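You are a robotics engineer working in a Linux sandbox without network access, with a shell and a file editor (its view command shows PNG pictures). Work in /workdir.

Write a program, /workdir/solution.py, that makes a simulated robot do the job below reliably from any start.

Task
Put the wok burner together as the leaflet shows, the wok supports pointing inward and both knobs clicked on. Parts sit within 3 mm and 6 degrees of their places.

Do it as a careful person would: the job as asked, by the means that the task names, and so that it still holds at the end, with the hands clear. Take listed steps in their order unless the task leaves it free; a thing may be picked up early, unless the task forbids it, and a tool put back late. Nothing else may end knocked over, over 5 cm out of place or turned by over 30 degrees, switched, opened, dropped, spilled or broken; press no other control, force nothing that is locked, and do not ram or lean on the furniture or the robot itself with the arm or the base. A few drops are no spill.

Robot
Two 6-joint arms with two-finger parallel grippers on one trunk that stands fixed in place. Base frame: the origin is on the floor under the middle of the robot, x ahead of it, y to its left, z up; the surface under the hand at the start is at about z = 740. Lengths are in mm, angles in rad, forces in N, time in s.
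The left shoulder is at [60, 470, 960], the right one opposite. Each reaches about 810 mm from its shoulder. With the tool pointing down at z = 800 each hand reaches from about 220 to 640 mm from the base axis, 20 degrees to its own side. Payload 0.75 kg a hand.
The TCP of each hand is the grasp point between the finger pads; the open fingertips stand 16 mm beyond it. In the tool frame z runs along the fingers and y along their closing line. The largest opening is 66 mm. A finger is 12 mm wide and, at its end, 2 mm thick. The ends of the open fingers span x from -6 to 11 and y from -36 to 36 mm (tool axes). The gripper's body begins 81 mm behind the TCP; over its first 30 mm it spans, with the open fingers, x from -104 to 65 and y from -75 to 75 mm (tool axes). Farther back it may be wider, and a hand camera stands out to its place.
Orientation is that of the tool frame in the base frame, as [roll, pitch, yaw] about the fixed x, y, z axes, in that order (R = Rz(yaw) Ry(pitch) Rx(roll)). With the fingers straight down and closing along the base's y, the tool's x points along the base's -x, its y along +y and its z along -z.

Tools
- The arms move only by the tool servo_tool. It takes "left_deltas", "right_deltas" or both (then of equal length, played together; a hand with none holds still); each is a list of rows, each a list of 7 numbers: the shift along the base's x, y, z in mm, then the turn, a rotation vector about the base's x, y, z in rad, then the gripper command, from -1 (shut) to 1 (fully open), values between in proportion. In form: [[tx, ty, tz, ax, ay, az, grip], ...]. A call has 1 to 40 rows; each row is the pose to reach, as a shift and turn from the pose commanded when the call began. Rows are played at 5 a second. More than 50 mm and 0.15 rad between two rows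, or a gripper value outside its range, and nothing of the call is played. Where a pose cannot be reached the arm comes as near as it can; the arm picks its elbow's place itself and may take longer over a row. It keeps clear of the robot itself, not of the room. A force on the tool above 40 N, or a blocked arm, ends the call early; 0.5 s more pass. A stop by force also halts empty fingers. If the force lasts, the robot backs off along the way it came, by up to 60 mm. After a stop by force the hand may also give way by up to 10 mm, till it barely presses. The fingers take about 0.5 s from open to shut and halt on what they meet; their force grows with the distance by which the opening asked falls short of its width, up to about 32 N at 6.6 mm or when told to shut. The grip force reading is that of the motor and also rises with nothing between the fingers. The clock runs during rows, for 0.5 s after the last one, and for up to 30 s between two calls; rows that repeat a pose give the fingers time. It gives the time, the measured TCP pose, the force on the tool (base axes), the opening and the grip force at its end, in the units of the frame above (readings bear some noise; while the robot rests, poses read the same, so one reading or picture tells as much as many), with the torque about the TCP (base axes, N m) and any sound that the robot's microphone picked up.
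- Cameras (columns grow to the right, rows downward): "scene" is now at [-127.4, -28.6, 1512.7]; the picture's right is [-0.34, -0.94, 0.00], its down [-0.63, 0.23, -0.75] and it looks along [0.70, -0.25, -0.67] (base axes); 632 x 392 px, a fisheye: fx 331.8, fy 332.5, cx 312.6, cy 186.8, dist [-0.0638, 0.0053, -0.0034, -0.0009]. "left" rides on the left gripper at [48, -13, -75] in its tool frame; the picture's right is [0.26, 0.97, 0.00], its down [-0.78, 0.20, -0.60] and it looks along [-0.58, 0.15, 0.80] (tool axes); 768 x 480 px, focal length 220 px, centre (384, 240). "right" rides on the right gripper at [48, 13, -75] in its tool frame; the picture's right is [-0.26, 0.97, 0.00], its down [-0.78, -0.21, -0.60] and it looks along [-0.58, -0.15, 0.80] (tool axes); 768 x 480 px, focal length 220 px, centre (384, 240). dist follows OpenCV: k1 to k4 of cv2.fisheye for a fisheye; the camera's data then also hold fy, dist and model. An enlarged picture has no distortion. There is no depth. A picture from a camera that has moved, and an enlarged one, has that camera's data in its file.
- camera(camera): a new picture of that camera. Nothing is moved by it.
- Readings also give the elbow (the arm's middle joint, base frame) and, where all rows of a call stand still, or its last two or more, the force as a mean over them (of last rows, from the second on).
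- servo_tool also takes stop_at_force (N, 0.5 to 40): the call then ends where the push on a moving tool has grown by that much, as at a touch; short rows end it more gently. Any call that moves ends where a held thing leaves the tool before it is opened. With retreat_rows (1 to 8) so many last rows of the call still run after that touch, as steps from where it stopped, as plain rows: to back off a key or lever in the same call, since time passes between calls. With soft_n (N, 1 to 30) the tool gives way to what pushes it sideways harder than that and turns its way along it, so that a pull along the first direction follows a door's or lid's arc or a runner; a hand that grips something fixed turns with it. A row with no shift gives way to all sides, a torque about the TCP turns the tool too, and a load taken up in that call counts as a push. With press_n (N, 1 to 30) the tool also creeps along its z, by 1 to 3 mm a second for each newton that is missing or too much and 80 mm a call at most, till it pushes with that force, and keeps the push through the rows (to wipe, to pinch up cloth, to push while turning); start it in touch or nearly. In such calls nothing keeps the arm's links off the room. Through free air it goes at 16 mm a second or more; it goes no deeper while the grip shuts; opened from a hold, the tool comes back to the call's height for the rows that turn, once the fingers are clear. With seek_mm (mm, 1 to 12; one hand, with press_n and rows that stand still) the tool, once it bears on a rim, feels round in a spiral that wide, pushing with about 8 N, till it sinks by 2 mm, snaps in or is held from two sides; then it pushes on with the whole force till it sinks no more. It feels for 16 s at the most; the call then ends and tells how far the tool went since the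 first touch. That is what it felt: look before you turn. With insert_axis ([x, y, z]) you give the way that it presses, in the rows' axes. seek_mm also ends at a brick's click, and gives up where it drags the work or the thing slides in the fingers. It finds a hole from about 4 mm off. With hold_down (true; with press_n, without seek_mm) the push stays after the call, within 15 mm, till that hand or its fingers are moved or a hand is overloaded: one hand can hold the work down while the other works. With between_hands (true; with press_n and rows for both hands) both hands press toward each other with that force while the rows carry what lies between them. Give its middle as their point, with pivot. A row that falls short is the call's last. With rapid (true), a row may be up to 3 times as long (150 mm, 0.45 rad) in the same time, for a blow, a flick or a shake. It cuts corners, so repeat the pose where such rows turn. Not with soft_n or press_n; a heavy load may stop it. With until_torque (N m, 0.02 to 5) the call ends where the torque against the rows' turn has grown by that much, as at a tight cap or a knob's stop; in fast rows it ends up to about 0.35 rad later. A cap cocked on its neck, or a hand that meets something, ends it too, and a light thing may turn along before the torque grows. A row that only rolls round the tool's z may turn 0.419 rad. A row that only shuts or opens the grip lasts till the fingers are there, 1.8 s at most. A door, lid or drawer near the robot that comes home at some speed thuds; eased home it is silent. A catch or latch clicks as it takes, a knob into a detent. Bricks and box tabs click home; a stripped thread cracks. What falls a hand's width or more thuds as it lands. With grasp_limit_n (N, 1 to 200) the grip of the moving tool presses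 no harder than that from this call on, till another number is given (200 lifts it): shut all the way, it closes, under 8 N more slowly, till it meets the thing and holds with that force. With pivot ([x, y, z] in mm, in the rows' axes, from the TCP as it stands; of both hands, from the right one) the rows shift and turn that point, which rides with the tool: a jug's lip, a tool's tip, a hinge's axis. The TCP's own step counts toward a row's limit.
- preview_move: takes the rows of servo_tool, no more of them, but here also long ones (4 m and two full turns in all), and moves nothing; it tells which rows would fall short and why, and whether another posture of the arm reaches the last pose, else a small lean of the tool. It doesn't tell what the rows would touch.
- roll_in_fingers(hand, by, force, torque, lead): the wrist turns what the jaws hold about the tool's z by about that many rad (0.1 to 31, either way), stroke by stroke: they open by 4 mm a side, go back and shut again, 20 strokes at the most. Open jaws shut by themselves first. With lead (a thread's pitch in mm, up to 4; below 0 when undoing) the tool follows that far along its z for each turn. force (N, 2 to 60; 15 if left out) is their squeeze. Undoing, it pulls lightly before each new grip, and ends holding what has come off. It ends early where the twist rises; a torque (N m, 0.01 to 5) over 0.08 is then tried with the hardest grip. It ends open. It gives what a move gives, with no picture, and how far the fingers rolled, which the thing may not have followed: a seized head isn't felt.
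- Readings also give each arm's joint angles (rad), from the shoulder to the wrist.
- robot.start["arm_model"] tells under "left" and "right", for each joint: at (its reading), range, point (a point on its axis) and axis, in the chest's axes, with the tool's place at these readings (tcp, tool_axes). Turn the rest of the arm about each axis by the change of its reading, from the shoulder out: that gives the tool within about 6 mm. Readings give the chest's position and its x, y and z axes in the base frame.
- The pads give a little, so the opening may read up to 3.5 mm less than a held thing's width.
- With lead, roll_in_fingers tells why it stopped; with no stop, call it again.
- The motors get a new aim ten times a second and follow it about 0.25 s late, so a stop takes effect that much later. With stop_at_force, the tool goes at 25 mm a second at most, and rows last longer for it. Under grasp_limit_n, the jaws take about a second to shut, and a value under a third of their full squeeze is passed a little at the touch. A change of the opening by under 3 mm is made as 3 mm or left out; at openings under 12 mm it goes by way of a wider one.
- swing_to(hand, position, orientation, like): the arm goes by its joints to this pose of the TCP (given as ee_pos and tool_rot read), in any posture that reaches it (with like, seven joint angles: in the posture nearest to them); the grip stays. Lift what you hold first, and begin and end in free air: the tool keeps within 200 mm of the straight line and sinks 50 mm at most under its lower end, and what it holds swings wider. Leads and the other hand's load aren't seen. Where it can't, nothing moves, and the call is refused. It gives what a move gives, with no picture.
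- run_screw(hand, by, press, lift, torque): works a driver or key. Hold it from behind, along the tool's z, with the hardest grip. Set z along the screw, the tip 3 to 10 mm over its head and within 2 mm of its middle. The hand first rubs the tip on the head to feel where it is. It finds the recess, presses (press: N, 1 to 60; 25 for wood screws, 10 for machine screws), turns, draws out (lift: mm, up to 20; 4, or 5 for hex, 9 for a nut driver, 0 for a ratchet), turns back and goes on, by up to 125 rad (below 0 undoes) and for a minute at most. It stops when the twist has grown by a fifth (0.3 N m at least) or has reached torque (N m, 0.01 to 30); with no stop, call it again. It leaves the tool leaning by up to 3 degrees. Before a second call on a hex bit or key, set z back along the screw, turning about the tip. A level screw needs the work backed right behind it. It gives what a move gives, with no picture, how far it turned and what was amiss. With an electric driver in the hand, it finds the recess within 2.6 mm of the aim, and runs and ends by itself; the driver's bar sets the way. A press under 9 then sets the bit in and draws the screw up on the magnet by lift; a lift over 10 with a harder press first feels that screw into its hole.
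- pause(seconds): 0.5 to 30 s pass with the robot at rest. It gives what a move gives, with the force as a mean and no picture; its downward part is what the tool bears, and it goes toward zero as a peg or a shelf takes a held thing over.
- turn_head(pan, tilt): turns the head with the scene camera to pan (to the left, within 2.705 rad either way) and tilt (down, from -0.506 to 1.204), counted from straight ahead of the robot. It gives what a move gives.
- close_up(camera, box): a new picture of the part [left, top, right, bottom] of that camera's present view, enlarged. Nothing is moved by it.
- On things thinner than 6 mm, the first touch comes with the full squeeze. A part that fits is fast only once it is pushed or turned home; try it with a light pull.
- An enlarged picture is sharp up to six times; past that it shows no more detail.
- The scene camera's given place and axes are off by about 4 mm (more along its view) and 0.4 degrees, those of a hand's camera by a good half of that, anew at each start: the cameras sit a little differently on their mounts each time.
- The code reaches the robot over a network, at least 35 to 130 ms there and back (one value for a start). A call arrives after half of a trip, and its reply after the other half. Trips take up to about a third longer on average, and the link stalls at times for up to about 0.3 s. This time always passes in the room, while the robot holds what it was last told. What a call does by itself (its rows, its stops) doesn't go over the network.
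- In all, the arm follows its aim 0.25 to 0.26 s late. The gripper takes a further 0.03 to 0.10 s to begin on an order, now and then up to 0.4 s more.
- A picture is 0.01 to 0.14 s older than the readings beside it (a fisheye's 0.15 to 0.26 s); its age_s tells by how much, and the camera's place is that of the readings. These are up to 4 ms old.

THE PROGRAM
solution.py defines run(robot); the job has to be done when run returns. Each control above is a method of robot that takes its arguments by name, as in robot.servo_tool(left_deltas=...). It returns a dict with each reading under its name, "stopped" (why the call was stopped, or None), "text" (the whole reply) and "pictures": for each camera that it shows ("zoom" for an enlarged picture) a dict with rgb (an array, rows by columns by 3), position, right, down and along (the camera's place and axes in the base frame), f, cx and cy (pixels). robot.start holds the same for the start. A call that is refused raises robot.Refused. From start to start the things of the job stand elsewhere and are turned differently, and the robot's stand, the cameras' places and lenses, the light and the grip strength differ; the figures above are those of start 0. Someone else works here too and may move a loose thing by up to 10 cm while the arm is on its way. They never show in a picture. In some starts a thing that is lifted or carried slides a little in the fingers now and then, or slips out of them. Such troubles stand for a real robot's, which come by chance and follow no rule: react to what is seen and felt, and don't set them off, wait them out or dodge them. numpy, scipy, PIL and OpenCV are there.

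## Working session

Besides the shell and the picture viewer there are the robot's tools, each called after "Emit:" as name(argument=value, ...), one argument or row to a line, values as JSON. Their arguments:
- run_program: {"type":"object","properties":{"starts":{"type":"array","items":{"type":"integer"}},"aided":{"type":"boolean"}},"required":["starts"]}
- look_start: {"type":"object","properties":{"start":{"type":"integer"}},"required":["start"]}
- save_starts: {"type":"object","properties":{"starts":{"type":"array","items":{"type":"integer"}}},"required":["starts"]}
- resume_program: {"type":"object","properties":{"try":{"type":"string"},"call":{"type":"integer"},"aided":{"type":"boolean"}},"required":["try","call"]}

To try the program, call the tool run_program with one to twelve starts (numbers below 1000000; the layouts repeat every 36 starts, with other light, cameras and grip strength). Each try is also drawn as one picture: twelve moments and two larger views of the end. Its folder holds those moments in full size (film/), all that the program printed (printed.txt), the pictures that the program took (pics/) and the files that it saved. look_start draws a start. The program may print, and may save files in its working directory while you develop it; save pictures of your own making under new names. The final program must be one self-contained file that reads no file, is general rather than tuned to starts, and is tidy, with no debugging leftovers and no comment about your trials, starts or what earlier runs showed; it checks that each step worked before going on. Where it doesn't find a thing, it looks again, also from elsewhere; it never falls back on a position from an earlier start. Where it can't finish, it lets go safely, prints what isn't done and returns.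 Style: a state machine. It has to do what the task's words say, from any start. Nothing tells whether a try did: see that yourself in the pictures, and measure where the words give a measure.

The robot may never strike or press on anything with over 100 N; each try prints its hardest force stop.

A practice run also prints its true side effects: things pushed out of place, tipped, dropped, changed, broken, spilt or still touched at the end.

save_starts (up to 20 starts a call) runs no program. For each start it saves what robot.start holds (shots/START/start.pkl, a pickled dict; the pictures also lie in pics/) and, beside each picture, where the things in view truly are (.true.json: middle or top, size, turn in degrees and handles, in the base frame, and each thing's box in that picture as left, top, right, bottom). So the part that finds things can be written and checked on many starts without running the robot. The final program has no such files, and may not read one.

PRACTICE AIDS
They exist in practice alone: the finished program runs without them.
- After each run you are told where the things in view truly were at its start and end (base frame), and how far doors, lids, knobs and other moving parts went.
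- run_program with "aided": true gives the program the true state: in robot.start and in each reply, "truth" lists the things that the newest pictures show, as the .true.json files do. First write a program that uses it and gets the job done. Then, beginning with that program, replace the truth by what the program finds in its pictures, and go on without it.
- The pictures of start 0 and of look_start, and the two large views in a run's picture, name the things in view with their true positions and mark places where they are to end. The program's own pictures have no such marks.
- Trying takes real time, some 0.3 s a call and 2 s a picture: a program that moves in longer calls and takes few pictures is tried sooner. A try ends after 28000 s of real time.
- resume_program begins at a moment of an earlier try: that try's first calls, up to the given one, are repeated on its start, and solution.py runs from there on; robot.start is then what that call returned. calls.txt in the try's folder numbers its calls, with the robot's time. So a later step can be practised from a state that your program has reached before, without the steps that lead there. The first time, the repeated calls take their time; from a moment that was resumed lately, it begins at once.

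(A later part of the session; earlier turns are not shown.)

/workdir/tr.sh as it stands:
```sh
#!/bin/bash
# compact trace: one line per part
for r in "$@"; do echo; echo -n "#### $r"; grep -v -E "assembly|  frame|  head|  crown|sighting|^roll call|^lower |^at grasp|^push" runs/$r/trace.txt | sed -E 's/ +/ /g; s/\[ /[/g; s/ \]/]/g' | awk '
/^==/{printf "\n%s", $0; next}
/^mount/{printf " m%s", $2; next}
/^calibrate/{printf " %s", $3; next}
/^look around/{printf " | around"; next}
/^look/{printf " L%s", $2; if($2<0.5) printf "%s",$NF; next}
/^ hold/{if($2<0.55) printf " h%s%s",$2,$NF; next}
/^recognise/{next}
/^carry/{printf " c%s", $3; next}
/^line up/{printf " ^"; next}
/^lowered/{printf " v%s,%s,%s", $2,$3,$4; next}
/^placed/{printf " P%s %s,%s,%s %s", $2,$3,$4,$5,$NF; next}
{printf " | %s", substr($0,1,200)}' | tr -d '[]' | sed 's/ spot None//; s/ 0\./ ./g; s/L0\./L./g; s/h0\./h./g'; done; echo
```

```bash
cd /workdir && ls && wc -l src/*.py && cat build.sh && cat chk.py && cat odd.sh
```

```text
__pycache__
an1.py
an10.py
an11.py
an12.py
an13.py
an14.py
an15.py
an16.py
an17.py
an18.py
an19.py
an2.py
an20.py
an21.py
an22.py
an23.py
an24.py
an25.py
an26.py
an27.py
an28.py
an29.py
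an3.py
an30.py
an31.py
an32.py
an33.py
an4.py
an5.py
an6.py
an7.py
an8.py
an9.py
armerr.pkl
build.sh
cal.pkl
chk.py
cmp.py
dev.py
devhooks.py
ed.py
exp.py
exp2.py
exp3.py
exp4.py
exp5.py
exp6.py
exp_photo.py
final_035.py
fing.py
fing2.py
fitlib.py
frame0.py
frame1.py
frame2.py
head.txt
i_task_old.py
lib0.py
miss.py
mont.py
obs6.pkl
odd.sh
parts1.py
pics
runs
shots
solution.py
src
src_034
src_036
start0
sub.py
t1.py
t1.txt
t10.py
t11.py
t12.py
t13.py
t14.py
t15.py
t2.py
t2.txt
t2a.txt
t2b.txt
t3.txt
t4.py
t40.py
t41.py
t42.py
t43.py
t44.py
t45.py
t46.py
t47.py
t48.py
t49.py
t5.py
t50.py
t5a.txt
t5b.txt
t6.py
t7.py
t8.py
t9.py
tr.sh
truthscene.py
v
x_body.py
    85 src/a_geom.py
   122 src/b_shape.py
   260 src/c_vision.py
   182 src/d_parts.py
   292 src/e_arm.py
   141 src/f_eyes.py
   325 src/g_plan.py
   179 src/h_scene.py
   735 src/i_task.py
  2321 total
#!/bin/bash
# build.sh dev [extra files] | final
cd /workdir
if [ "$1" = final ]; then cat src/[a-y]_*.py | grep -v '# dev$' > solution.py
else shift; cat src/[a-y]_*.py devhooks.py "$@" > solution.py; fi
python3 -m py_compile solution.py && wc -l solution.py
import ast,sys,re,collections
src=open('solution.py').read()
t=ast.parse(src)
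names=collections.Counter(re.findall(r'[A-Za-z_]\w*',src))
for n in ast.walk(t):
    if isinstance(n,(ast.FunctionDef,ast.ClassDef)) and names[n.name]<2 and not n.name.startswith('__'): print('unused def',n.name,n.lineno)
for n in t.body:
    if isinstance(n,ast.Assign):
        for x in ast.walk(n):
            if isinstance(x,ast.Name) and isinstance(x.ctx,ast.Store) and names[x.id]<2: print('unused const',x.id)
for f in ast.walk(t):
    if isinstance(f,ast.FunctionDef):
        st={x.id for x in ast.walk(f) if isinstance(x,ast.Name) and isinstance(x.ctx,ast.Store)}
        ld={x.id for x in ast.walk(f) if isinstance(x,ast.Name) and isinstance(x.ctx,ast.Load)}
        args={a.arg for a in f.args.args}
        for v in (st|args)-ld-{'_','self'}: print('unused var',f.name,v,f.lineno)
attrs=collections.Counter()
stores=set()
for x in ast.walk(t):
    if isinstance(x,ast.Attribute):
        if isinstance(x.ctx,ast.Store): stores.add(x.attr)
        else: attrs[x.attr]+=1
print('stored never read',[a for a in stores if not attrs[a]])
import builtins
defined={x.id for x in ast.walk(t) if isinstance(x,ast.Name) and isinstance(x.ctx,ast.Store)}|{n.name for n in ast.walk(t) if isinstance(n,(ast.FunctionDef,ast.ClassDef))}|{a.arg for a in ast.walk(t) if isinstance(a,ast.arg)}|{(a.asname or a.name).split('.')[0] for a in ast.walk(t) if isinstance(a,ast.alias)}|{h.name for h in ast.walk(t) if isinstance(h,ast.ExceptHandler)}
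print('undefined',{x.id for x in ast.walk(t) if isinstance(x,ast.Name) and x.id not in defined and not hasattr(builtins,x.id)})
L=src.split('\n')
print('long',[(i+1,len(l)) for i,l in enumerate(L) if len(l)>125])
#!/bin/bash
# only the lines with something unusual
./tr.sh "$@" | awk '/^####/{print substr($0,1,110); next} {n=gsub(/\^/,"^"); if (n>4 || /DROP|LOST|BLOCK|ASIDE|NOT SEATED|NO PLAN|GIVE|route room| h\.[0-4]| L\.[0-5]|P0\.[0-4]|centre|thud|HEAD/ || $0 ~ /cost ([5-9]|[1-9][0-9])\./) print substr($0,1,'${W:-420}')}' | sed -E 's/ \|  searched [.0-9]+ [.0-9]+//g; s/( \| around)+/ | around+/g; s/ \(the readings are from after the stop\)//g; s/; the commanded pose is now the measured one//g'
```

```bash
cd /workdir && cat src/i_task.py
```

```text
# ---------------------------------------------------------------- the job

EASY = 4.5                                  # a plan that costs less needs no second grip
HARD = 10.0                                 # a part that has slipped is not put on at a greater cost
PATIENCE = 12                               # so many setbacks in a row, and the job is given up
FIXED = spread(0.05, 0.05, 0.02, 0.02)
FINGERTIP = np.array([4.0, 0.0, 16.0])


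def seats_of(kind, frame, head=None):
    """Where the parts of a kind belong, in order of their numbers."""
    if head is None:
        head = frame @ upright(0, 0, RAIL_TOP + 3, math.pi / 2)
    if kind is LARGE_CAP:
        return [head @ pose(UP * PIN_FOOT)]
    if kind is SMALL_CAP:
        return [head @ upright(0, 0, PIN_FOOT, k * math.pi / 3) @ pose((PIN_CIRCLE, 0, 0)) for k in range(6)]
    if kind is SUPPORT:
        corner = upright(POST, POST, PEG_FOOT, math.pi / 4)
        return [frame @ upright(0, 0, 0, k * math.pi / 2) @ corner for k in range(4)]
    if kind in KNOBS:
        return [frame @ pose((STEM_X, STEM_Y if kind is RED_KNOB else -STEM_Y, KNOB_FOOT))]
    return [head if kind is HEAD else frame @ pose(UP * RAIL_TOP)]


def misfit(kind, seat, T):
    """How a part at T misses its seat: aside (mm), above (mm), by tilt and by turn (rad)."""
    D = inv(seat) @ T
    turn = wrap(yaw_of(D), 2 * math.pi / kind.turns) if kind.turns else 0.0
    return norm(D[:2, 3]), D[2, 3], angle_between(D[:3, 2], UP), abs(turn)


def aligned(kind, seat, T):
    """The seat, turned as nearly like T as the part's symmetry allows."""
    yaw = yaw_of(inv(seat) @ T)
    return seat @ upright(0, 0, 0, yaw - (wrap(yaw, 2 * math.pi / kind.turns) if kind.turns else 0.0))


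def turned_from(kind, A, B):
    """By what angle a part at B is turned from one at A, as far as its symmetry lets that be seen."""
    return max(misfit(kind, A, B)[2:])


class Builder:
    """The state machine: each state is a method that returns the next one."""

    def __init__(self, robot):
        self.robot = robot
        self.arms = [Arm(robot, side) for side in SIDES]
        self.cameras = {arm: HandCamera(arm) for arm in self.arms}
        self.scene = Scene(robot)
        self.plan = None
        self.grasp = None                 # the tool's pose in the frame of the part that it holds
        self.misses = 0                   # how often the part in hand has failed to go on
        self.setbacks = 0                 # since a part last went on
        self.reviews = 0

    # ------------------------------------------------------------ shorthands

    @property
    def arm(self):
        return self.plan.arm

    @property
    def camera(self):
        return self.cameras[self.plan.arm]

    @property
    def part(self):
        return self.plan.part

    @property
    def kind(self):
        return self.plan.part.kind

    @property
    def held(self):
        """Where the part is that is being put on."""
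        return self.part.pose if self.grasp is None else self.arm.tool @ inv(self.grasp)

    @property
    def seat(self):
        """The pose at which that part is to end."""
        return aligned(self.kind, self.seats(self.kind)[self.plan.seat], self.held)

    @property
    def height(self):
        """How far it is above that."""
        return misfit(self.kind, self.seat, self.held)[1]

    def seats(self, kind):
        heads = self.scene.seated(HEAD) if kind in CAPS else []
        return seats_of(kind, self.scene.frame.pose, *(head.pose for head in heads))

    def free_seats(self, kind):
        taken = {part.seat for part in self.scene.seated(kind)}
        return {number: seat for number, seat in enumerate(self.seats(kind)) if number not in taken}

    def relief(self, without=None, added=()):
        return Relief([thing for thing in (*self.scene.things, *added) if thing is not without])

    def screens(self, thing, *without):
        """What may hide part of a thing."""
        return [other.body for other in (self.scene.frame, *self.scene.parts) if other not in (thing, *without)
                and norm(other.middle - thing.middle) < other.kind.radius + thing.kind.radius + 60]

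    def seating_plans(self, kind, parts):
        """The best direct plan for the seat that is hardest to reach and, if that is hard, plans with a second grip."""
        seats, reliefs = self.free_seats(kind), {part: self.relief(part) for part in parts}
        direct = sorted((plan for part in parts for plan in direct_plans(self.arms, part, seats, reliefs[part])),
                        key=lambda plan: -plan.cost)
        bests = {plan.seat: plan for plan in direct}.values()
        easy = [plan for plan in bests if plan.cost < EASY]
        if easy:
            return [max(easy, key=lambda plan: plan.cost)]
        relays = [relay_plan(self.arms, part, seats, self.scene.frame, reliefs[part]) for part in parts]
        plans = [*bests, *(dataclasses.replace(plan, cost=plan.cost + 2 + self.setbacks) for plan in relays)]
        if kind is SUPPORT and easiest(plans).cost > HARD:
            swivels = (swivel_plan(self.arms, part, reliefs[part]) for part in parts)
            plans += [plan for plan in swivels
                      if plan.cost < least_taking_cost(self.arms, kind, plan.part.pose, reliefs[plan.part])]
        return plans

    def rescue_plans(self):
        """Plans to bring out the parts that the ring and the supports would wall in."""
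        walls, frame = [Thing(kind, seat) for kind in (RING, SUPPORT) for seat in self.seats(kind)], self.scene.frame
        for part in self.scene.loose():
            if part.kind in SNUG and part.stands and norm(part.middle - frame.middle) < 300:
                now, later = (least_taking_cost(self.arms, part.kind, part.pose, self.relief(part, added))
                              for added in ([], walls))
                if later > now + 7:
                    yield relay_plan(self.arms, part, self.free_seats(part.kind), frame, self.relief(part))

    # ------------------------------------------------------------ motions

    def travel(self, arm, goal):
        for other in self.arms:
            if other is not arm:
                self.park(other)
        points = gripper_points(max(arm.opening, arm.gap))
        if self.grasp is None:
            up, across = route(arm, goal, self.relief(), points)
            arm.follow(up + across, 36.0)
            return
        points = np.vstack([points, apply(inv(self.grasp), self.kind.shape.edges[::4, :3])])
        for leg in route(arm, goal, self.relief(self.part), points):      # a load may keep the arm from rising
            arm.follow(leg, 26.0)

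    def park(self, arm):
        if not arm.parked:
            up, across = route(arm, arm.home, self.relief(), gripper_points(arm.gap))
            arm.follow(up + across)
            arm.swing_home()

    def way_out(self, tool):
        """The direction from a grip back along the surface that is gripped."""
        return unit(UP - tool[:3, 1] * tool[2, 1]) if self.kind.slant else UP

    def vantage(self, height):
        """The pose so high over the grip; or a higher one, if something would hide the part from there."""
        part, goal = self.part, self.part.pose @ self.plan.grasp
        points = apply(part.pose, part.kind.shape.edges[:, :3])
        points = points[points[:, 2] >= np.median(points[:, 2])]
        tools, costs = [shifted(goal, self.way_out(goal) * (height + rise)) for rise in range(0, 49, 8)], []
        for k, tool in enumerate(tools):
            eye = (tool @ self.camera.mount)[:3, 3]
            hits = [shape.first_hit(apply(inv(T), eye), apply(inv(T), points)) for shape, T in self.screens(part)]
            costs.append(max(np.any(np.less(hits, 1), 0).mean(), 0.3) + 0.04 * k)
        if np.argmin(costs): trace("vantage", height, np.array(costs) * 100)  # dev
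        return tools[np.argmin(costs)]

    def let_go(self):
        arm, self.grasp = self.arm, None
        arm.bear(0.0)
        with contextlib.suppress(Blocked):
            arm.ease()
        arm.fingers(max(openings(self.kind)[1], arm.gap + 7))
        arm.glide(shifted(arm.tool, self.way_out(arm.tool) * HOVER))

    # ------------------------------------------------------------ checks

    def pinches(self):
        """Whether the fingers are about as far apart as the part is wide."""
        return max(self.kind.width - 7, 0.7) < self.arm.gap < self.kind.width + 4

    def check_hold(self, view):
        """Measures anew how the part lies in the fingers; false if it is no longer there."""
        screens = [thing.body for thing in self.scene.things if thing.seat is not None or thing is self.scene.frame]
        grasp, quality = self.camera.measure(view, self.kind, self.grasp, screens)
        change = self.grasp @ inv(grasp)  # dev
        trace("  hold", quality, "gap", self.arm.gap, change[:3, 3], np.degrees(rotvec(change)))  # dev
        if quality > 0.4:
            self.grasp = grasp
        show("hold", view, [(self.kind.shape, self.held)] + ([t.body for t in self.scene.seated(HEAD)] if self.kind in CAPS else [self.scene.frame.body]), [self.camera.fingers] + screens)  # dev
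        return self.pinches()

    def look_at_assembly(self, view, span=0.0):
        """Brings the arm's errors, and the head's pose if caps go on, up to date."""
        camera, frame = self.camera, self.scene.frame
        held, quality = [(self.kind.shape, self.held)], 0.0
        if self.kind is RING:             # it hides most of the frame
            crown, caps = Thing(LARGE_CAP, self.seats(LARGE_CAP)[0]), self.scene.seated(SMALL_CAP)
            quality = camera.locate(view, crown, spread(0.7, 0.4, 0.3, 1), held, span, riders=caps)
            trace("  crown", quality, (crown.pose - self.seats(LARGE_CAP)[0])[:3, 3])  # dev
        quality = max(quality, camera.locate(view, frame, FIXED, self.screens(frame, self.part) + held, span))
        if self.kind in CAPS:
            head = self.scene.seated(HEAD)[0]
            yaws = np.arange(-28, 29, 4) * DEG if span else (0,)
            trace("  frame", quality)  # dev
            quality = camera.locate(view, head, spread(0.4, 0.2, 0.4, 4), self.screens(head, self.part, frame) + held,
                                    min(span, 3), yaws)
            for cap in self.scene.seated(LARGE_CAP) + self.scene.seated(SMALL_CAP):
                cap.pose = self.seats(cap.kind)[cap.seat]
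            trace("  head", (inv(frame.pose) @ head.pose)[:3, 3], np.degrees(rotvec(inv(frame.pose) @ head.pose)))  # dev
        trace("  assembly", quality, self.arm.errors * 1e3, self.arm.offset)  # dev
        return quality

    def sight(self):
        """Looks at the held part and its seat in one picture; false if the part is gone."""
        kind = self.kind
        view = self.camera.take(np.vstack([Thing(kind, self.held).bounds(8), Thing(kind, self.seat).bounds(20)]))
        if not self.look_at_assembly(view):
            self.look_at_assembly(self.camera.take(), 12)
        return self.check_hold(view)

    # ------------------------------------------------------------ states: finding things

    def begin(self):
        for arm in self.arms:
            arm.swing_home()
        for pan, tilt in ((-0.1, 0.88), (0.25, 0.8), (-0.45, 0.8)):
            self.robot.turn_head(pan=pan, tilt=tilt)
            if self.scene.find_frame():
                self.scene.survey()
                return self.calibrate
        return self.finish

    def calibrate(self):
        """Each hand looks at the frame from two sides, to learn how its readings err."""
        frame = self.scene.frame
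        for arm, camera in self.cameras.items():
            away = frame.middle - arm.chain.shoulder
            heading, far = math.atan2(away[1], away[0]), norm(away[:2])
            arm.doubt, arm.opening, sightings = np.diag(MISREADING ** 2), 66.0, 0
            for swerve in (-0.4, 0.4, 0.0):
                place = arm.chain.shoulder + spin(heading, 2)[:, 0] * min(far - 90, 590)
                self.travel(arm, pose((*place[:2], TABLE + 190), tool_turn(heading + swerve, 15 * DEG)))
                if swerve < 0:
                    camera.adjust(frame.middle)
                view = camera.take()
                camera.locate(view, frame, FIXED, self.screens(frame), 48, np.arange(-9, 10, 3) * DEG)
                quality = camera.locate(view, frame, FIXED, self.screens(frame))
                trace("calibrate", arm.side, quality, arm.errors * 1e3, arm.offset, (camera.mount - camera.given)[:3, 3])  # dev
                show("calibrate", view, [frame.body], [camera.fingers])  # dev
                sightings += quality > 0
                if sightings == 2:
                    break
        return self.look_around

    def survey(self):
        for arm in self.arms:
            self.park(arm)
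        self.scene.survey()
        return self.calibrate if 4 <= self.setbacks < 6 else self.look_around

    def look_around(self):
        """Looks with the hands' cameras for the parts that the scene camera has not shown."""
        for (x, y), arm in itertools.product(((300, 300), (540, 380), (480, 100), (200, 80)), self.arms):
            if not any(self.scene.missing(kind) for kind in STEPS):
                break
            place = np.array([x, math.copysign(y, arm.chain.shoulder[1]), TABLE + 230])
            heading = 0.6 * math.atan2(place[1] - arm.chain.shoulder[1], x - arm.chain.shoulder[0])
            self.travel(arm, pose(place, tool_turn(heading, -5 * DEG)))
            camera = self.cameras[arm]
            view = camera.take()
            camera.locate(view, self.scene.frame, FIXED, self.screens(self.scene.frame), 12)
            self.scene.take_stock(view, [camera.fingers])
            trace("look around", arm.side, place, [k.name for k in STEPS if self.scene.missing(k)])  # dev
            show("around", view, [thing.body for thing in self.scene.parts + [self.scene.frame]], [camera.fingers])  # dev
        return self.choose

    def take_stock(self):
        """With the hands out of the way, makes sure that nothing has been moved."""
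        for arm in self.arms:
            self.park(arm)
        return self.choose if self.scene.unchanged() else self.survey

    def choose(self):
        """Plans the next step of the leaflet."""
        kind = next((kind for kind in STEPS if self.free_seats(kind)), None)
        if kind is None:
            return self.review
        if self.setbacks > PATIENCE:
            return self.finish
        loose = self.scene.loose(kind)
        fallen = [part for part in loose if not part.stands]
        plan = easiest(righting_plan(self.arms, part, self.scene.frame, self.relief(part)) for part in fallen[:1])
        if np.isinf(plan.cost) and kind in (RING, SUPPORT) and self.setbacks < 4:
            plan = easiest(self.rescue_plans())
        if np.isinf(plan.cost):
            plan = easiest(self.seating_plans(kind, [part for part in loose if part.stands]))
< truncated lines 304-427 >
...art)
        self.scene.fallen.add(self.kind)
        return self.survey

    def put_aside(self):
        """Finds a place on the table for a part that will not go on as it is held."""
        kind, relief = self.kind, self.relief(self.part)
        spots = some_of(free_spots(self.scene.frame, relief, kind.radius + 20, kind.wall + 40), 80)
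        meant = self.plan.grasp if self.part.stands else self.grasp
        cost, spot = unloading_spot(self.arm, kind, self.grasp, meant, spots, relief)
        trace("PUT ASIDE", cost, spot[:3, 3], spot[2, :3])  # dev
        if np.isinf(cost):
            return self.bring_back
        self.plan.seat, self.plan.spot, self.plan.landing = None, spot, upright(*spot[:2, 3], TABLE, yaw_of(spot))
        self.setbacks += 2
        return self.set_down

    def bring_back(self):
        """Takes the part back to where it came from."""
        self.travel(self.arm, shifted(self.part.pose @ self.plan.grasp, UP * 30))
        self.arm.glide(shifted(self.arm.tool, -UP * (self.kind.heights(self.held)[0] - TABLE)), 6.0)
        self.let_go()
        self.setbacks += 2
        return self.take_stock

    def set_down(self):
        arm, kind, spot = self.arm, self.kind, self.plan.spot
        if not kind.turns and self.plan.landing is None:
            turned, cost = easiest_turn(arm, kind, spot, self.grasp, self.relief(self.part), 72)
            spot = turned if np.isfinite(cost) else spot
        self.travel(arm, shifted(spot, UP * 25) @ self.grasp)
        if not self.check_hold(self.camera.take(Thing(kind, self.held).bounds(10))):
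            return self.drop_out
        arm.glide(shifted(spot, UP * 8) @ self.grasp, 8.0)
        arm.nudge(shifted(spot, UP * -3) @ self.grasp)
        trace("set down", (inv(spot) @ self.held)[:3, 3])  # dev
        self.part.pose = spot if self.plan.landing is None else self.plan.landing
        self.setbacks += 0.5
        self.let_go()
        return self.take_stock

    # ------------------------------------------------------------ states: putting it on

    def carry(self):
        arm, kind = self.arm, self.kind
        seat, relief = self.seats(kind)[self.plan.seat], self.relief(self.part)
        target, cost = easiest_turn(arm, kind, seat, self.grasp, relief, kind.turns or 72)
        if cost > HARD and not self.has_slipped():
            target, cost = easiest_turn(arm, kind, seat, self.plan.grasp, relief, kind.turns or 72)
        trace("carry cost", cost)  # dev
        if np.isinf(cost) or cost > HARD and self.has_slipped():
            return self.put_aside
        self.travel(arm, shifted(target, UP * (kind.entry + 18)) @ self.grasp)
        view = self.camera.take()
        self.look_at_assembly(view, 12)
        show("wide", view, [self.scene.frame.body], [self.camera.fingers, (kind.shape, self.held)] + self.screens(self.scene.frame, self.part))  # dev
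        return self.line_up

    def has_slipped(self):
        """Whether the part lies in the fingers much unlike it was meant to."""
        meant = self.plan.grasp
        slid = norm(apply(self.grasp, PINCH) - apply(meant, PINCH))
        return slid > 6 or angle_between(self.grasp[2, :3], meant[2, :3]) > 8 * DEG

    def line_up(self):
        """Brings the part right over its seat, by eye."""
        arm, kind = self.arm, self.kind
        for _ in range(6):
            if not self.sight():
                return self.drop_out
            aside, height, tilt, turn = misfit(kind, self.seat, self.held)
            trace("line up", (inv(self.seat) @ self.held)[:3, 3], "tilt", tilt / DEG, "turn", turn / DEG)  # dev
            tool = self.seat @ self.grasp
            if self.has_slipped() and toil(arm, tool[None], self.relief(self.part), arm.gap + 5)[0] > HARD:
                return self.put_aside
            if aside < 1.7 and height < kind.entry + 7 and max(tilt, turn) < 2 * DEG:
                break
            arm.nudge(self.seat @ pose(UP * (kind.entry + 4)) @ self.grasp, 3.0, height > kind.entry + 1)
        if aside > 4 or height > kind.entry + 11:
            raise Blocked("not lined up")
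        return self.enter if kind in SNUG else self.lower

    def aim_at(self, height):
        """Moves the part to a height over its seat; the more often it has missed, the farther round that."""
        spiral = 0.55 * math.sqrt(max(self.misses - 1, 0)) * spin(2.4 * self.misses, 2)[:, 0]
        self.arm.nudge(self.seat @ pose(spiral + UP * height) @ self.grasp)
        trace("lower", height, (inv(self.seat) @ self.held)[:3, 3])  # dev

    def enter(self):
        """Sets a snug part on its peg and bears straight down, a little more each time, till it slips on."""
        self.aim_at(self.kind.entry - 3)
        for _ in range(5):
            if self.height < self.kind.entry - 5.5:
                return self.lower
            self.arm.push(-UP * 1.5, self.held[:3, 3], 3)
        return self.lower if self.height < self.kind.entry - 5 else self.check_depth

    def lower(self):
        """Lowers the part in short steps, so that it bears only lightly on whatever stops it."""
        entry, floor = self.kind.entry, 2.0 if self.kind in KNOBS else -3.0
        height, stalls = min(self.height, entry), 0
        while height > floor + 4.5 and stalls < 2:
            self.aim_at(max(height - (7 if height > entry - 10 else 12), floor))
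            height, stalls = min(self.height, height), 0 if self.height < height - 2.5 else stalls + 1
        return self.check_depth

    def check_depth(self):
        """Looks whether the part has gone on; if not, lifts it to try again."""
        arm, kind = self.arm, self.kind
        if not self.sight():
            return self.drop_out
        aside, height, _, _ = misfit(kind, self.seat, self.held)
        trace("lowered", (inv(self.seat) @ self.held)[:3, 3], "tilt", misfit(kind, self.seat, self.held)[2] / DEG)  # dev
        if height < kind.entry - 6.5 and aside < 4.5:
            return {SMALL_CAP: self.true_up, RING: self.centre, SUPPORT: self.centre}.get(kind, self.release)
        self.misses += 1
        arm.glide(shifted(arm.tool, UP * (kind.entry + 6 - height)), 4.0)
        if self.misses < 6:
            return self.line_up
        arm.shunned.append(arm.joints)
        return self.put_aside

    def drift(self, T):
        """The shift round the spigot that takes a small cap at T to its place in the frame."""
        place = min(seats_of(SMALL_CAP, self.scene.frame.pose), key=lambda seat: norm(seat[:3, 3] - T[:3, 3]))[:3, 3]
        along = unit(np.cross(UP, place - self.scene.frame.pose[:3, 3]))
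        return along * (along @ (place - T[:3, 3]))

    def true_up(self):
        """The head turns easily on its spigot. The cap in hand serves as a handle to turn it back."""
        for excess in (0.4, 1.4, 2.4, 3.4):
            drift = max(self.drift(self.seat), self.drift(self.held), key=norm)
            if norm(drift) < 1.4:
                break
            self.arm.nudge(shifted(self.seat, self.drift(self.seat) + unit(drift) * excess) @ self.grasp)
            self.sight()
            trace("true up", norm(drift), norm(self.drift(self.seat)), norm(self.drift(self.held)))  # dev
        return self.release

    def centre(self):
        """Moves a part that has play on its seat to the middle of that play."""
        for _ in range(4):
            aside, _, _, turn = misfit(self.kind, self.seat, self.held)
            if aside < (1.1 if self.kind is RING else 2.0) and turn < 1.2 * DEG:
                break
            self.arm.nudge(self.seat @ self.grasp)
            if not self.sight():
                return self.drop_out
            trace("centre", (inv(self.seat) @ self.held)[:3, 3], yaw_of(inv(self.seat) @ self.held) / DEG)  # dev
        return self.release

    def release(self):
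        self.part.pose = self.seat
        self.plan.grasp = self.grasp
        self.let_go()
        return self.inspect

    def regrip_plan(self):
        """The easiest way to get at the part that has just been put on."""
        kind, part, relief = self.kind, self.part, self.relief(self.part)
        return easiest(Plan(*cheapest(kind, taking_costs(arm, kind, part.pose, relief)), arm, part, self.plan.seat)
                       for arm in self.arms)

    def revisit(self):
        """Brings a hand over that part again."""
        self.plan = self.regrip_plan()
        self.arm.opening = openings(self.kind)[0]
        self.travel(self.arm, shifted(self.part.pose @ self.plan.grasp, UP * HOVER))
        self.look_at_assembly(self.camera.take(), 12)
        return self.inspect

    def inspect(self):
        """Makes sure that the part sits as it should."""
        part, camera = self.part, self.camera
        self.look_at_assembly(camera.take())
        view = camera.take(part.bounds(12))
        self.look_at_assembly(view)
        part.pose, screens = self.seat, [camera.fingers, *self.screens(part)]
        log_fit("placed", view, [part.body], screens, pivot=part.middle)  # dev
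        match = fit(view, [part.body], part.middle, spread(1, 2, 1.5, 4), (4, 2.5, 1.2, 0.8), screens)
        if match.quality < 0.55:
            starts = [pose(UP * z) for z in np.arange(0, part.kind.entry + 4, 4)]
            other = search(view, [part.body], part.middle, spread(2, 2, 4, 4), starts, screens)
            match = other if other.quality > match.quality + 0.1 else match
        part.pose = match.motion @ part.pose
        aside, height, tilt, turn = misfit(part.kind, self.seat, part.pose)
        trace("placed", match.quality, (inv(self.seat) @ part.pose)[:3, 3], np.degrees(rotvec(inv(self.seat) @ part.pose)))  # dev
        show("placed", view, [part.body], screens)  # dev
        if match.quality < 0.3:
            return self.lose_part
        level = tilt < max(4 * DEG, 2 / part.kind.radius)
        if aside < 2.7 and height < 5 and level and turn < (3 if self.setbacks < 6 else 5) * DEG:
            return self.press if part.kind in KNOBS and not self.snapped else self.check_head
        trace("NOT SEATED")  # dev
        self.setbacks += 2
        return self.approach if self.setbacks <= PATIENCE else self.finish

    def check_head(self):
        """If the last cap has left the head turned, it is taken hold of again."""
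        last = self.kind is SMALL_CAP and len(self.free_seats(SMALL_CAP)) == 1
        if last and norm(self.drift(self.seat)) > 1.5 and self.setbacks < 3:
            plan = self.regrip_plan()
            trace("HEAD TURNED", norm(self.drift(self.seat)), plan.cost)  # dev
            if plan.cost < 2 * EASY:
                self.plan = plan
                self.setbacks += 1
                return self.approach
        return self.tick_off

    def press(self):
        """Pushes a knob home with the shut fingers, harder and harder till it snaps."""
        arm, top = self.arm, apply(self.seat, UP * self.kind.height)
        arm.fingers(0)
        for _ in range(2):
            arm.nudge(shifted(arm.tool, top + UP * 5 - apply(arm.tool, FINGERTIP)), 4.0, free=True)
            arm.nudge(shifted(arm.tool, top + UP * 5 - apply(arm.tool, FINGERTIP)), free=True)
            arm.nudge(shifted(arm.tool, top - apply(arm.tool, FINGERTIP)))
            touching = arm.command
            for _ in range(10):
                if self.snapped or norm(arm.force) > 33:
                    break
                arm.push(-UP * (4 if norm(arm.force) < 25 else 2.5), top)
                trace("push", apply(arm.tool, FINGERTIP) - top, arm.force)  # dev
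            arm.play([touching])
            arm.glide(shifted(arm.tool, UP * 35))
            if self.snapped:
                return self.tick_off
            self.look_at_assembly(self.camera.take())
        arm.shunned.append(arm.joints)
        self.setbacks += 3
        return self.revisit if self.setbacks <= PATIENCE else self.finish

    @property
    def snapped(self):
        return any(sound in arm.heard for arm in self.arms for sound in ("snap", "click"))

    def tick_off(self):
        self.part.seat = self.plan.seat
        self.setbacks = 0
        return self.take_stock

    def review(self):
        """Looks at the finished burner. A support that has been brushed and turned is gone back to."""
        supports, self.reviews = self.scene.seated(SUPPORT), self.reviews + 1
        for part, angle in zip(supports, self.scene.twists(supports)):
            turn = misfit(SUPPORT, self.seats(SUPPORT)[part.seat], part.pose @ upright(0, 0, 0, angle))[3]
            if turn > 3.3 * DEG and self.reviews < 6:
                self.plan = dataclasses.replace(self.plan, part=part, seat=part.seat)
                part.seat = None
                return self.revisit
        return self.finish

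    # ------------------------------------------------------------ states: trouble and the end

    def back_off(self):
        """After a move that was cut short: up and away, and then on with what was being done."""
        self.setbacks += 1
        if self.setbacks > PATIENCE + 7:
            return None
        for arm in self.arms:
            if arm.parked:
                arm.swing_home()          # a stop resets the commanded poses of both arms
        holding = self.grasp is not None and self.pinches()
        if holding and self.setbacks > PATIENCE + 2:
            return self.abandon
        if holding and norm((self.held - self.part.pose)[:2, 3]) < 20:
            return self.give_back
        for arm in self.arms:
            if not arm.parked:
                arm.retreat()
        if holding:
            return self.carry if self.plan.seat is not None and self.setbacks < 5 else self.put_aside
        if self.grasp is not None:
            return self.drop_out
        if self.plan and self.part in self.scene.loose() and self.kind.heights(self.part.pose)[0] > TABLE + 10:
            return self.revisit if self.setbacks <= PATIENCE else self.finish
        return self.survey if self.scene.frame else self.finish

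    def abandon(self):
        """Sets the part down on whatever is under it."""
        drop = self.relief(self.part).headroom(apply(self.held, self.kind.shape.edges[:, :3]))[0]
        with contextlib.suppress(Blocked):
            self.arm.glide(shifted(self.arm.tool, -UP * drop), 8.0)
        self.let_go()
        return self.finish

    def finish(self):
        for arm in self.arms:
            self.park(arm)
        return None

    def report(self):
        for kind in STEPS:
            missing = kind.count - len(self.scene.seated(kind))
            if missing:
                print(f"not done: {missing} x {kind.name}")


def run(robot):
    builder = Builder(robot)
    state = builder.begin
    while state:
        try:
            state = state()
        except (Blocked, robot.Refused):
            trace("BLOCKED", state.__name__, str(__import__("sys").exc_info()[1]))  # dev
            state = builder.back_off
    builder.report()
    flush_logs()  # dev
```

```bash
cd /workdir && sed -n 300,430p src/i_task.py
```

```text
        if np.isinf(plan.cost) and kind in (RING, SUPPORT) and self.setbacks < 4:
            plan = easiest(self.rescue_plans())
        if np.isinf(plan.cost):
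            plan = easiest(self.seating_plans(kind, [part for part in loose if part.stands]))
        if np.isinf(plan.cost):
            trace("NO PLAN", kind.name)  # dev
            self.setbacks += 3
            return self.survey
        self.plan = plan
        trace("==", kind.name, plan.arm.side, plan.part.pose[:2, 3], "seat", plan.seat, "spot", None if plan.spot is None else plan.spot[:2, 3], "lean", math.degrees(angle_between(-plan.grasp[:3, 2], UP)), "cost", plan.cost, plan.part.kind.name, "swivel", plan.swivel / DEG, "height", apply(plan.grasp, PINCH)[2], "heading", yaw_of(plan.part.pose @ plan.grasp @ np.diag([-1, 1, -1, 1])) / DEG)  # dev
        return self.approach

    # ------------------------------------------------------------ states: fetching a part

    def approach(self):
        """Brings the hand over the part, and makes sure that the part lies as it was believed to."""
        arm, camera, part, kind = self.arm, self.camera, self.part, self.kind
        arm.opening = 0.0 if self.plan.swivel else openings(kind)[0]
        self.travel(arm, self.vantage(HOVER))
        view, believed = camera.take(part.bounds(28)), part.pose
        looseness = spread(3.5, 0.2, 0.1, 5) if part.stands else spread(4, 1, 3, 10)
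        if kind.tumbles and kind.heights(believed)[0] < TABLE + 5:
            screens, covariance = [camera.fingers, *self.screens(part)], spread(5, 3, 1.5, 5)
            same = settle(view, kind, scan(view, kind.shape, [believed], 20, 2.5)[0], screens, covariance)
            other = recognise(view, kind, part.middle, 20, kind.rests, screens, covariance)
            trace("recognise", same.quality, other.quality, other.thing.pose[2, :3], turned_from(kind, believed, other.thing.pose) / DEG)  # dev
            differs = turned_from(kind, believed, other.thing.pose) > 12 * DEG
            if differs and other.quality > max(0.55, same.quality + 0.04):
                show("other", view, [other.thing.body], [camera.fingers])  # dev
                part.pose = other.thing.pose
                self.setbacks += 0.5
                return self.choose
        quality = camera.locate(view, part, looseness, self.screens(part), 20, (-0.12, 0, 0.12) if kind.turns else (0,),
                                0.4 if kind.shape.faint else 0.5)
        trace("look", quality, (part.pose - believed)[:3, 3], (arm.tool - part.pose @ self.plan.grasp)[:3, 3], arm.errors * 1e3, arm.offset)  # dev
        show("look", view, [part.body], [camera.fingers])  # dev
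        if not quality:
            return self.lose_part
        if self.plan.cost > HARD and norm((part.pose - believed)[:3, 3]) > 2 and self.setbacks < 6:
            self.setbacks += 0.5
            return self.choose            # a hard grip is planned anew for where the part really is
        return self.descend

    def descend(self):
        """Comes down to just above the part, looks again, and goes on till the fingers are round it."""
        arm, camera, part = self.arm, self.camera, self.part
        goal = part.pose @ self.plan.grasp
        arm.glide(self.vantage(min(part.kind.heights(part.pose)[1] + 22 - goal[2, 3], HOVER)))
        view = camera.take(part.bounds(8))
        before = part.pose  # dev
        looseness = spread(0.3, 0.2, 0.1, 0.5) if part.stands else spread(0.5, 0.5, 1, 2)
        quality = camera.locate(view, part, looseness, self.screens(part))
        trace("look", quality, (part.pose - before)[:3, 3], (arm.tool - part.pose @ self.plan.grasp)[:3, 3], arm.errors * 1e3, arm.offset)  # dev
        show("look", view, [part.body], [camera.fingers])  # dev
        if not quality:
            arm.glide(shifted(arm.tool, UP * 20))
            return self.lose_part
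        goal = part.pose @ self.plan.grasp
        arm.glide(shifted(goal, self.way_out(goal) * 2))
        for _ in range(3):
            if norm(apply(arm.tool, PINCH) - apply(goal, PINCH)) < (1.8 if part.stands else 1.2):
                break
            arm.nudge(goal, free=True)
        trace("at grasp", (inv(goal) @ arm.tool)[:3, 3])  # dev
        if norm(apply(arm.tool, PINCH) - apply(goal, PINCH)) > 6:
            raise Blocked("not round the part")
        return self.swivel if self.plan.swivel else self.grip

    def swivel(self):
        """Pushes a support round on the table. How far it has followed is then looked at."""
        arm, part = self.arm, self.part
        poses = [part.pose @ upright(0, 0, 0, yaw) for yaw in np.linspace(0, self.plan.swivel, 12)]
        arm.follow([arm.solve(T @ self.plan.grasp) for T in poses[1:] + poses[-2:-1]], 6.0)
        part.pose = poses[-2]
        arm.glide(shifted(arm.tool, UP * HOVER))
        self.setbacks += 1
        return self.survey

    def grip(self):
        arm, part, kind = self.arm, self.part, self.kind
        self.grasp = self.plan.grasp
        arm.fingers(0)
        if not self.pinches():
            return self.drop_out
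        self.grasp = inv(part.pose) @ arm.tool
        self.grasp = self.grasp @ pose((0, apply(inv(self.grasp), apply(self.plan.grasp, PINCH))[1], 0))
        if self.plan.seat is not None and max(misfit(kind, self.seat, self.held)[:2]) < 3.5:
            return self.true_up if kind is SMALL_CAP else self.centre
        arm.bear(kind.weight, apply(inv(self.grasp), UP * kind.height / 2))
        self.misses = 0
        for hand in self.arms:
            hand.heard = ""
        arm.glide(shifted(arm.tool, UP * 18), 6.0)
        if self.held[2, 3] < part.pose[2, 3] + 5:
            return self.give_back
        arm.glide(shifted(arm.tool, UP * 14))
        if not self.check_hold(self.camera.take(Thing(kind, self.held).bounds(10))):
            return self.drop_out
        return self.carry if self.plan.seat is not None else self.set_down

    def give_back(self):
        """The arm cannot lift the part from here."""
        trace("GIVE BACK")  # dev
        self.arm.shunned.append(self.arm.joints)
        self.arm.nudge(shifted(self.part.pose, -UP * 2) @ self.grasp, 4.0)
        self.let_go()
        self.setbacks += 1
        return self.choose

    def drop_out(self):
        """The fingers do not hold the part."""
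        trace("DROP OUT gap", self.arm.gap)  # dev
        if self.plan.seat is not None and self.grasp is not None and misfit(self.kind, self.seat, self.held)[0] < 8:
            return self.release           # it may have dropped into place
        self.let_go()
        return self.lose_part

    def lose_part(self):
        """The part is not seen where it was believed to be. On its seat it is first looked at from elsewhere."""
        trace("LOST")  # dev
        mounted = self.plan.seat is not None and misfit(self.kind, self.seat, self.held)[0] < 8
        if mounted or self.setbacks >= 1:
            self.arm.shunned.append(self.arm.solve(self.part.pose @ self.plan.grasp))
        self.setbacks += 1
        if mounted and self.setbacks < 4:
            self.part.pose = self.seat
            return self.revisit
        self.scene.parts.remove(self.part)
        self.scene.fallen.add(self.kind)
        return self.survey
```

```bash
cd /workdir && ./build.sh final && python3 chk.py; awk 'length>120{print FILENAME": "FNR": "length}' solution.py; ./build.sh dev; ls runs | tail -8
```

```text
2263 solution.py
stored never read []
undefined set()
long []
solution.py: 1096: 121
solution.py: 1185: 123
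2357 solution.py
036_start29
036_start30
036_start31
038_start28
039_start23
039_start27
039_start28
039_start30
```

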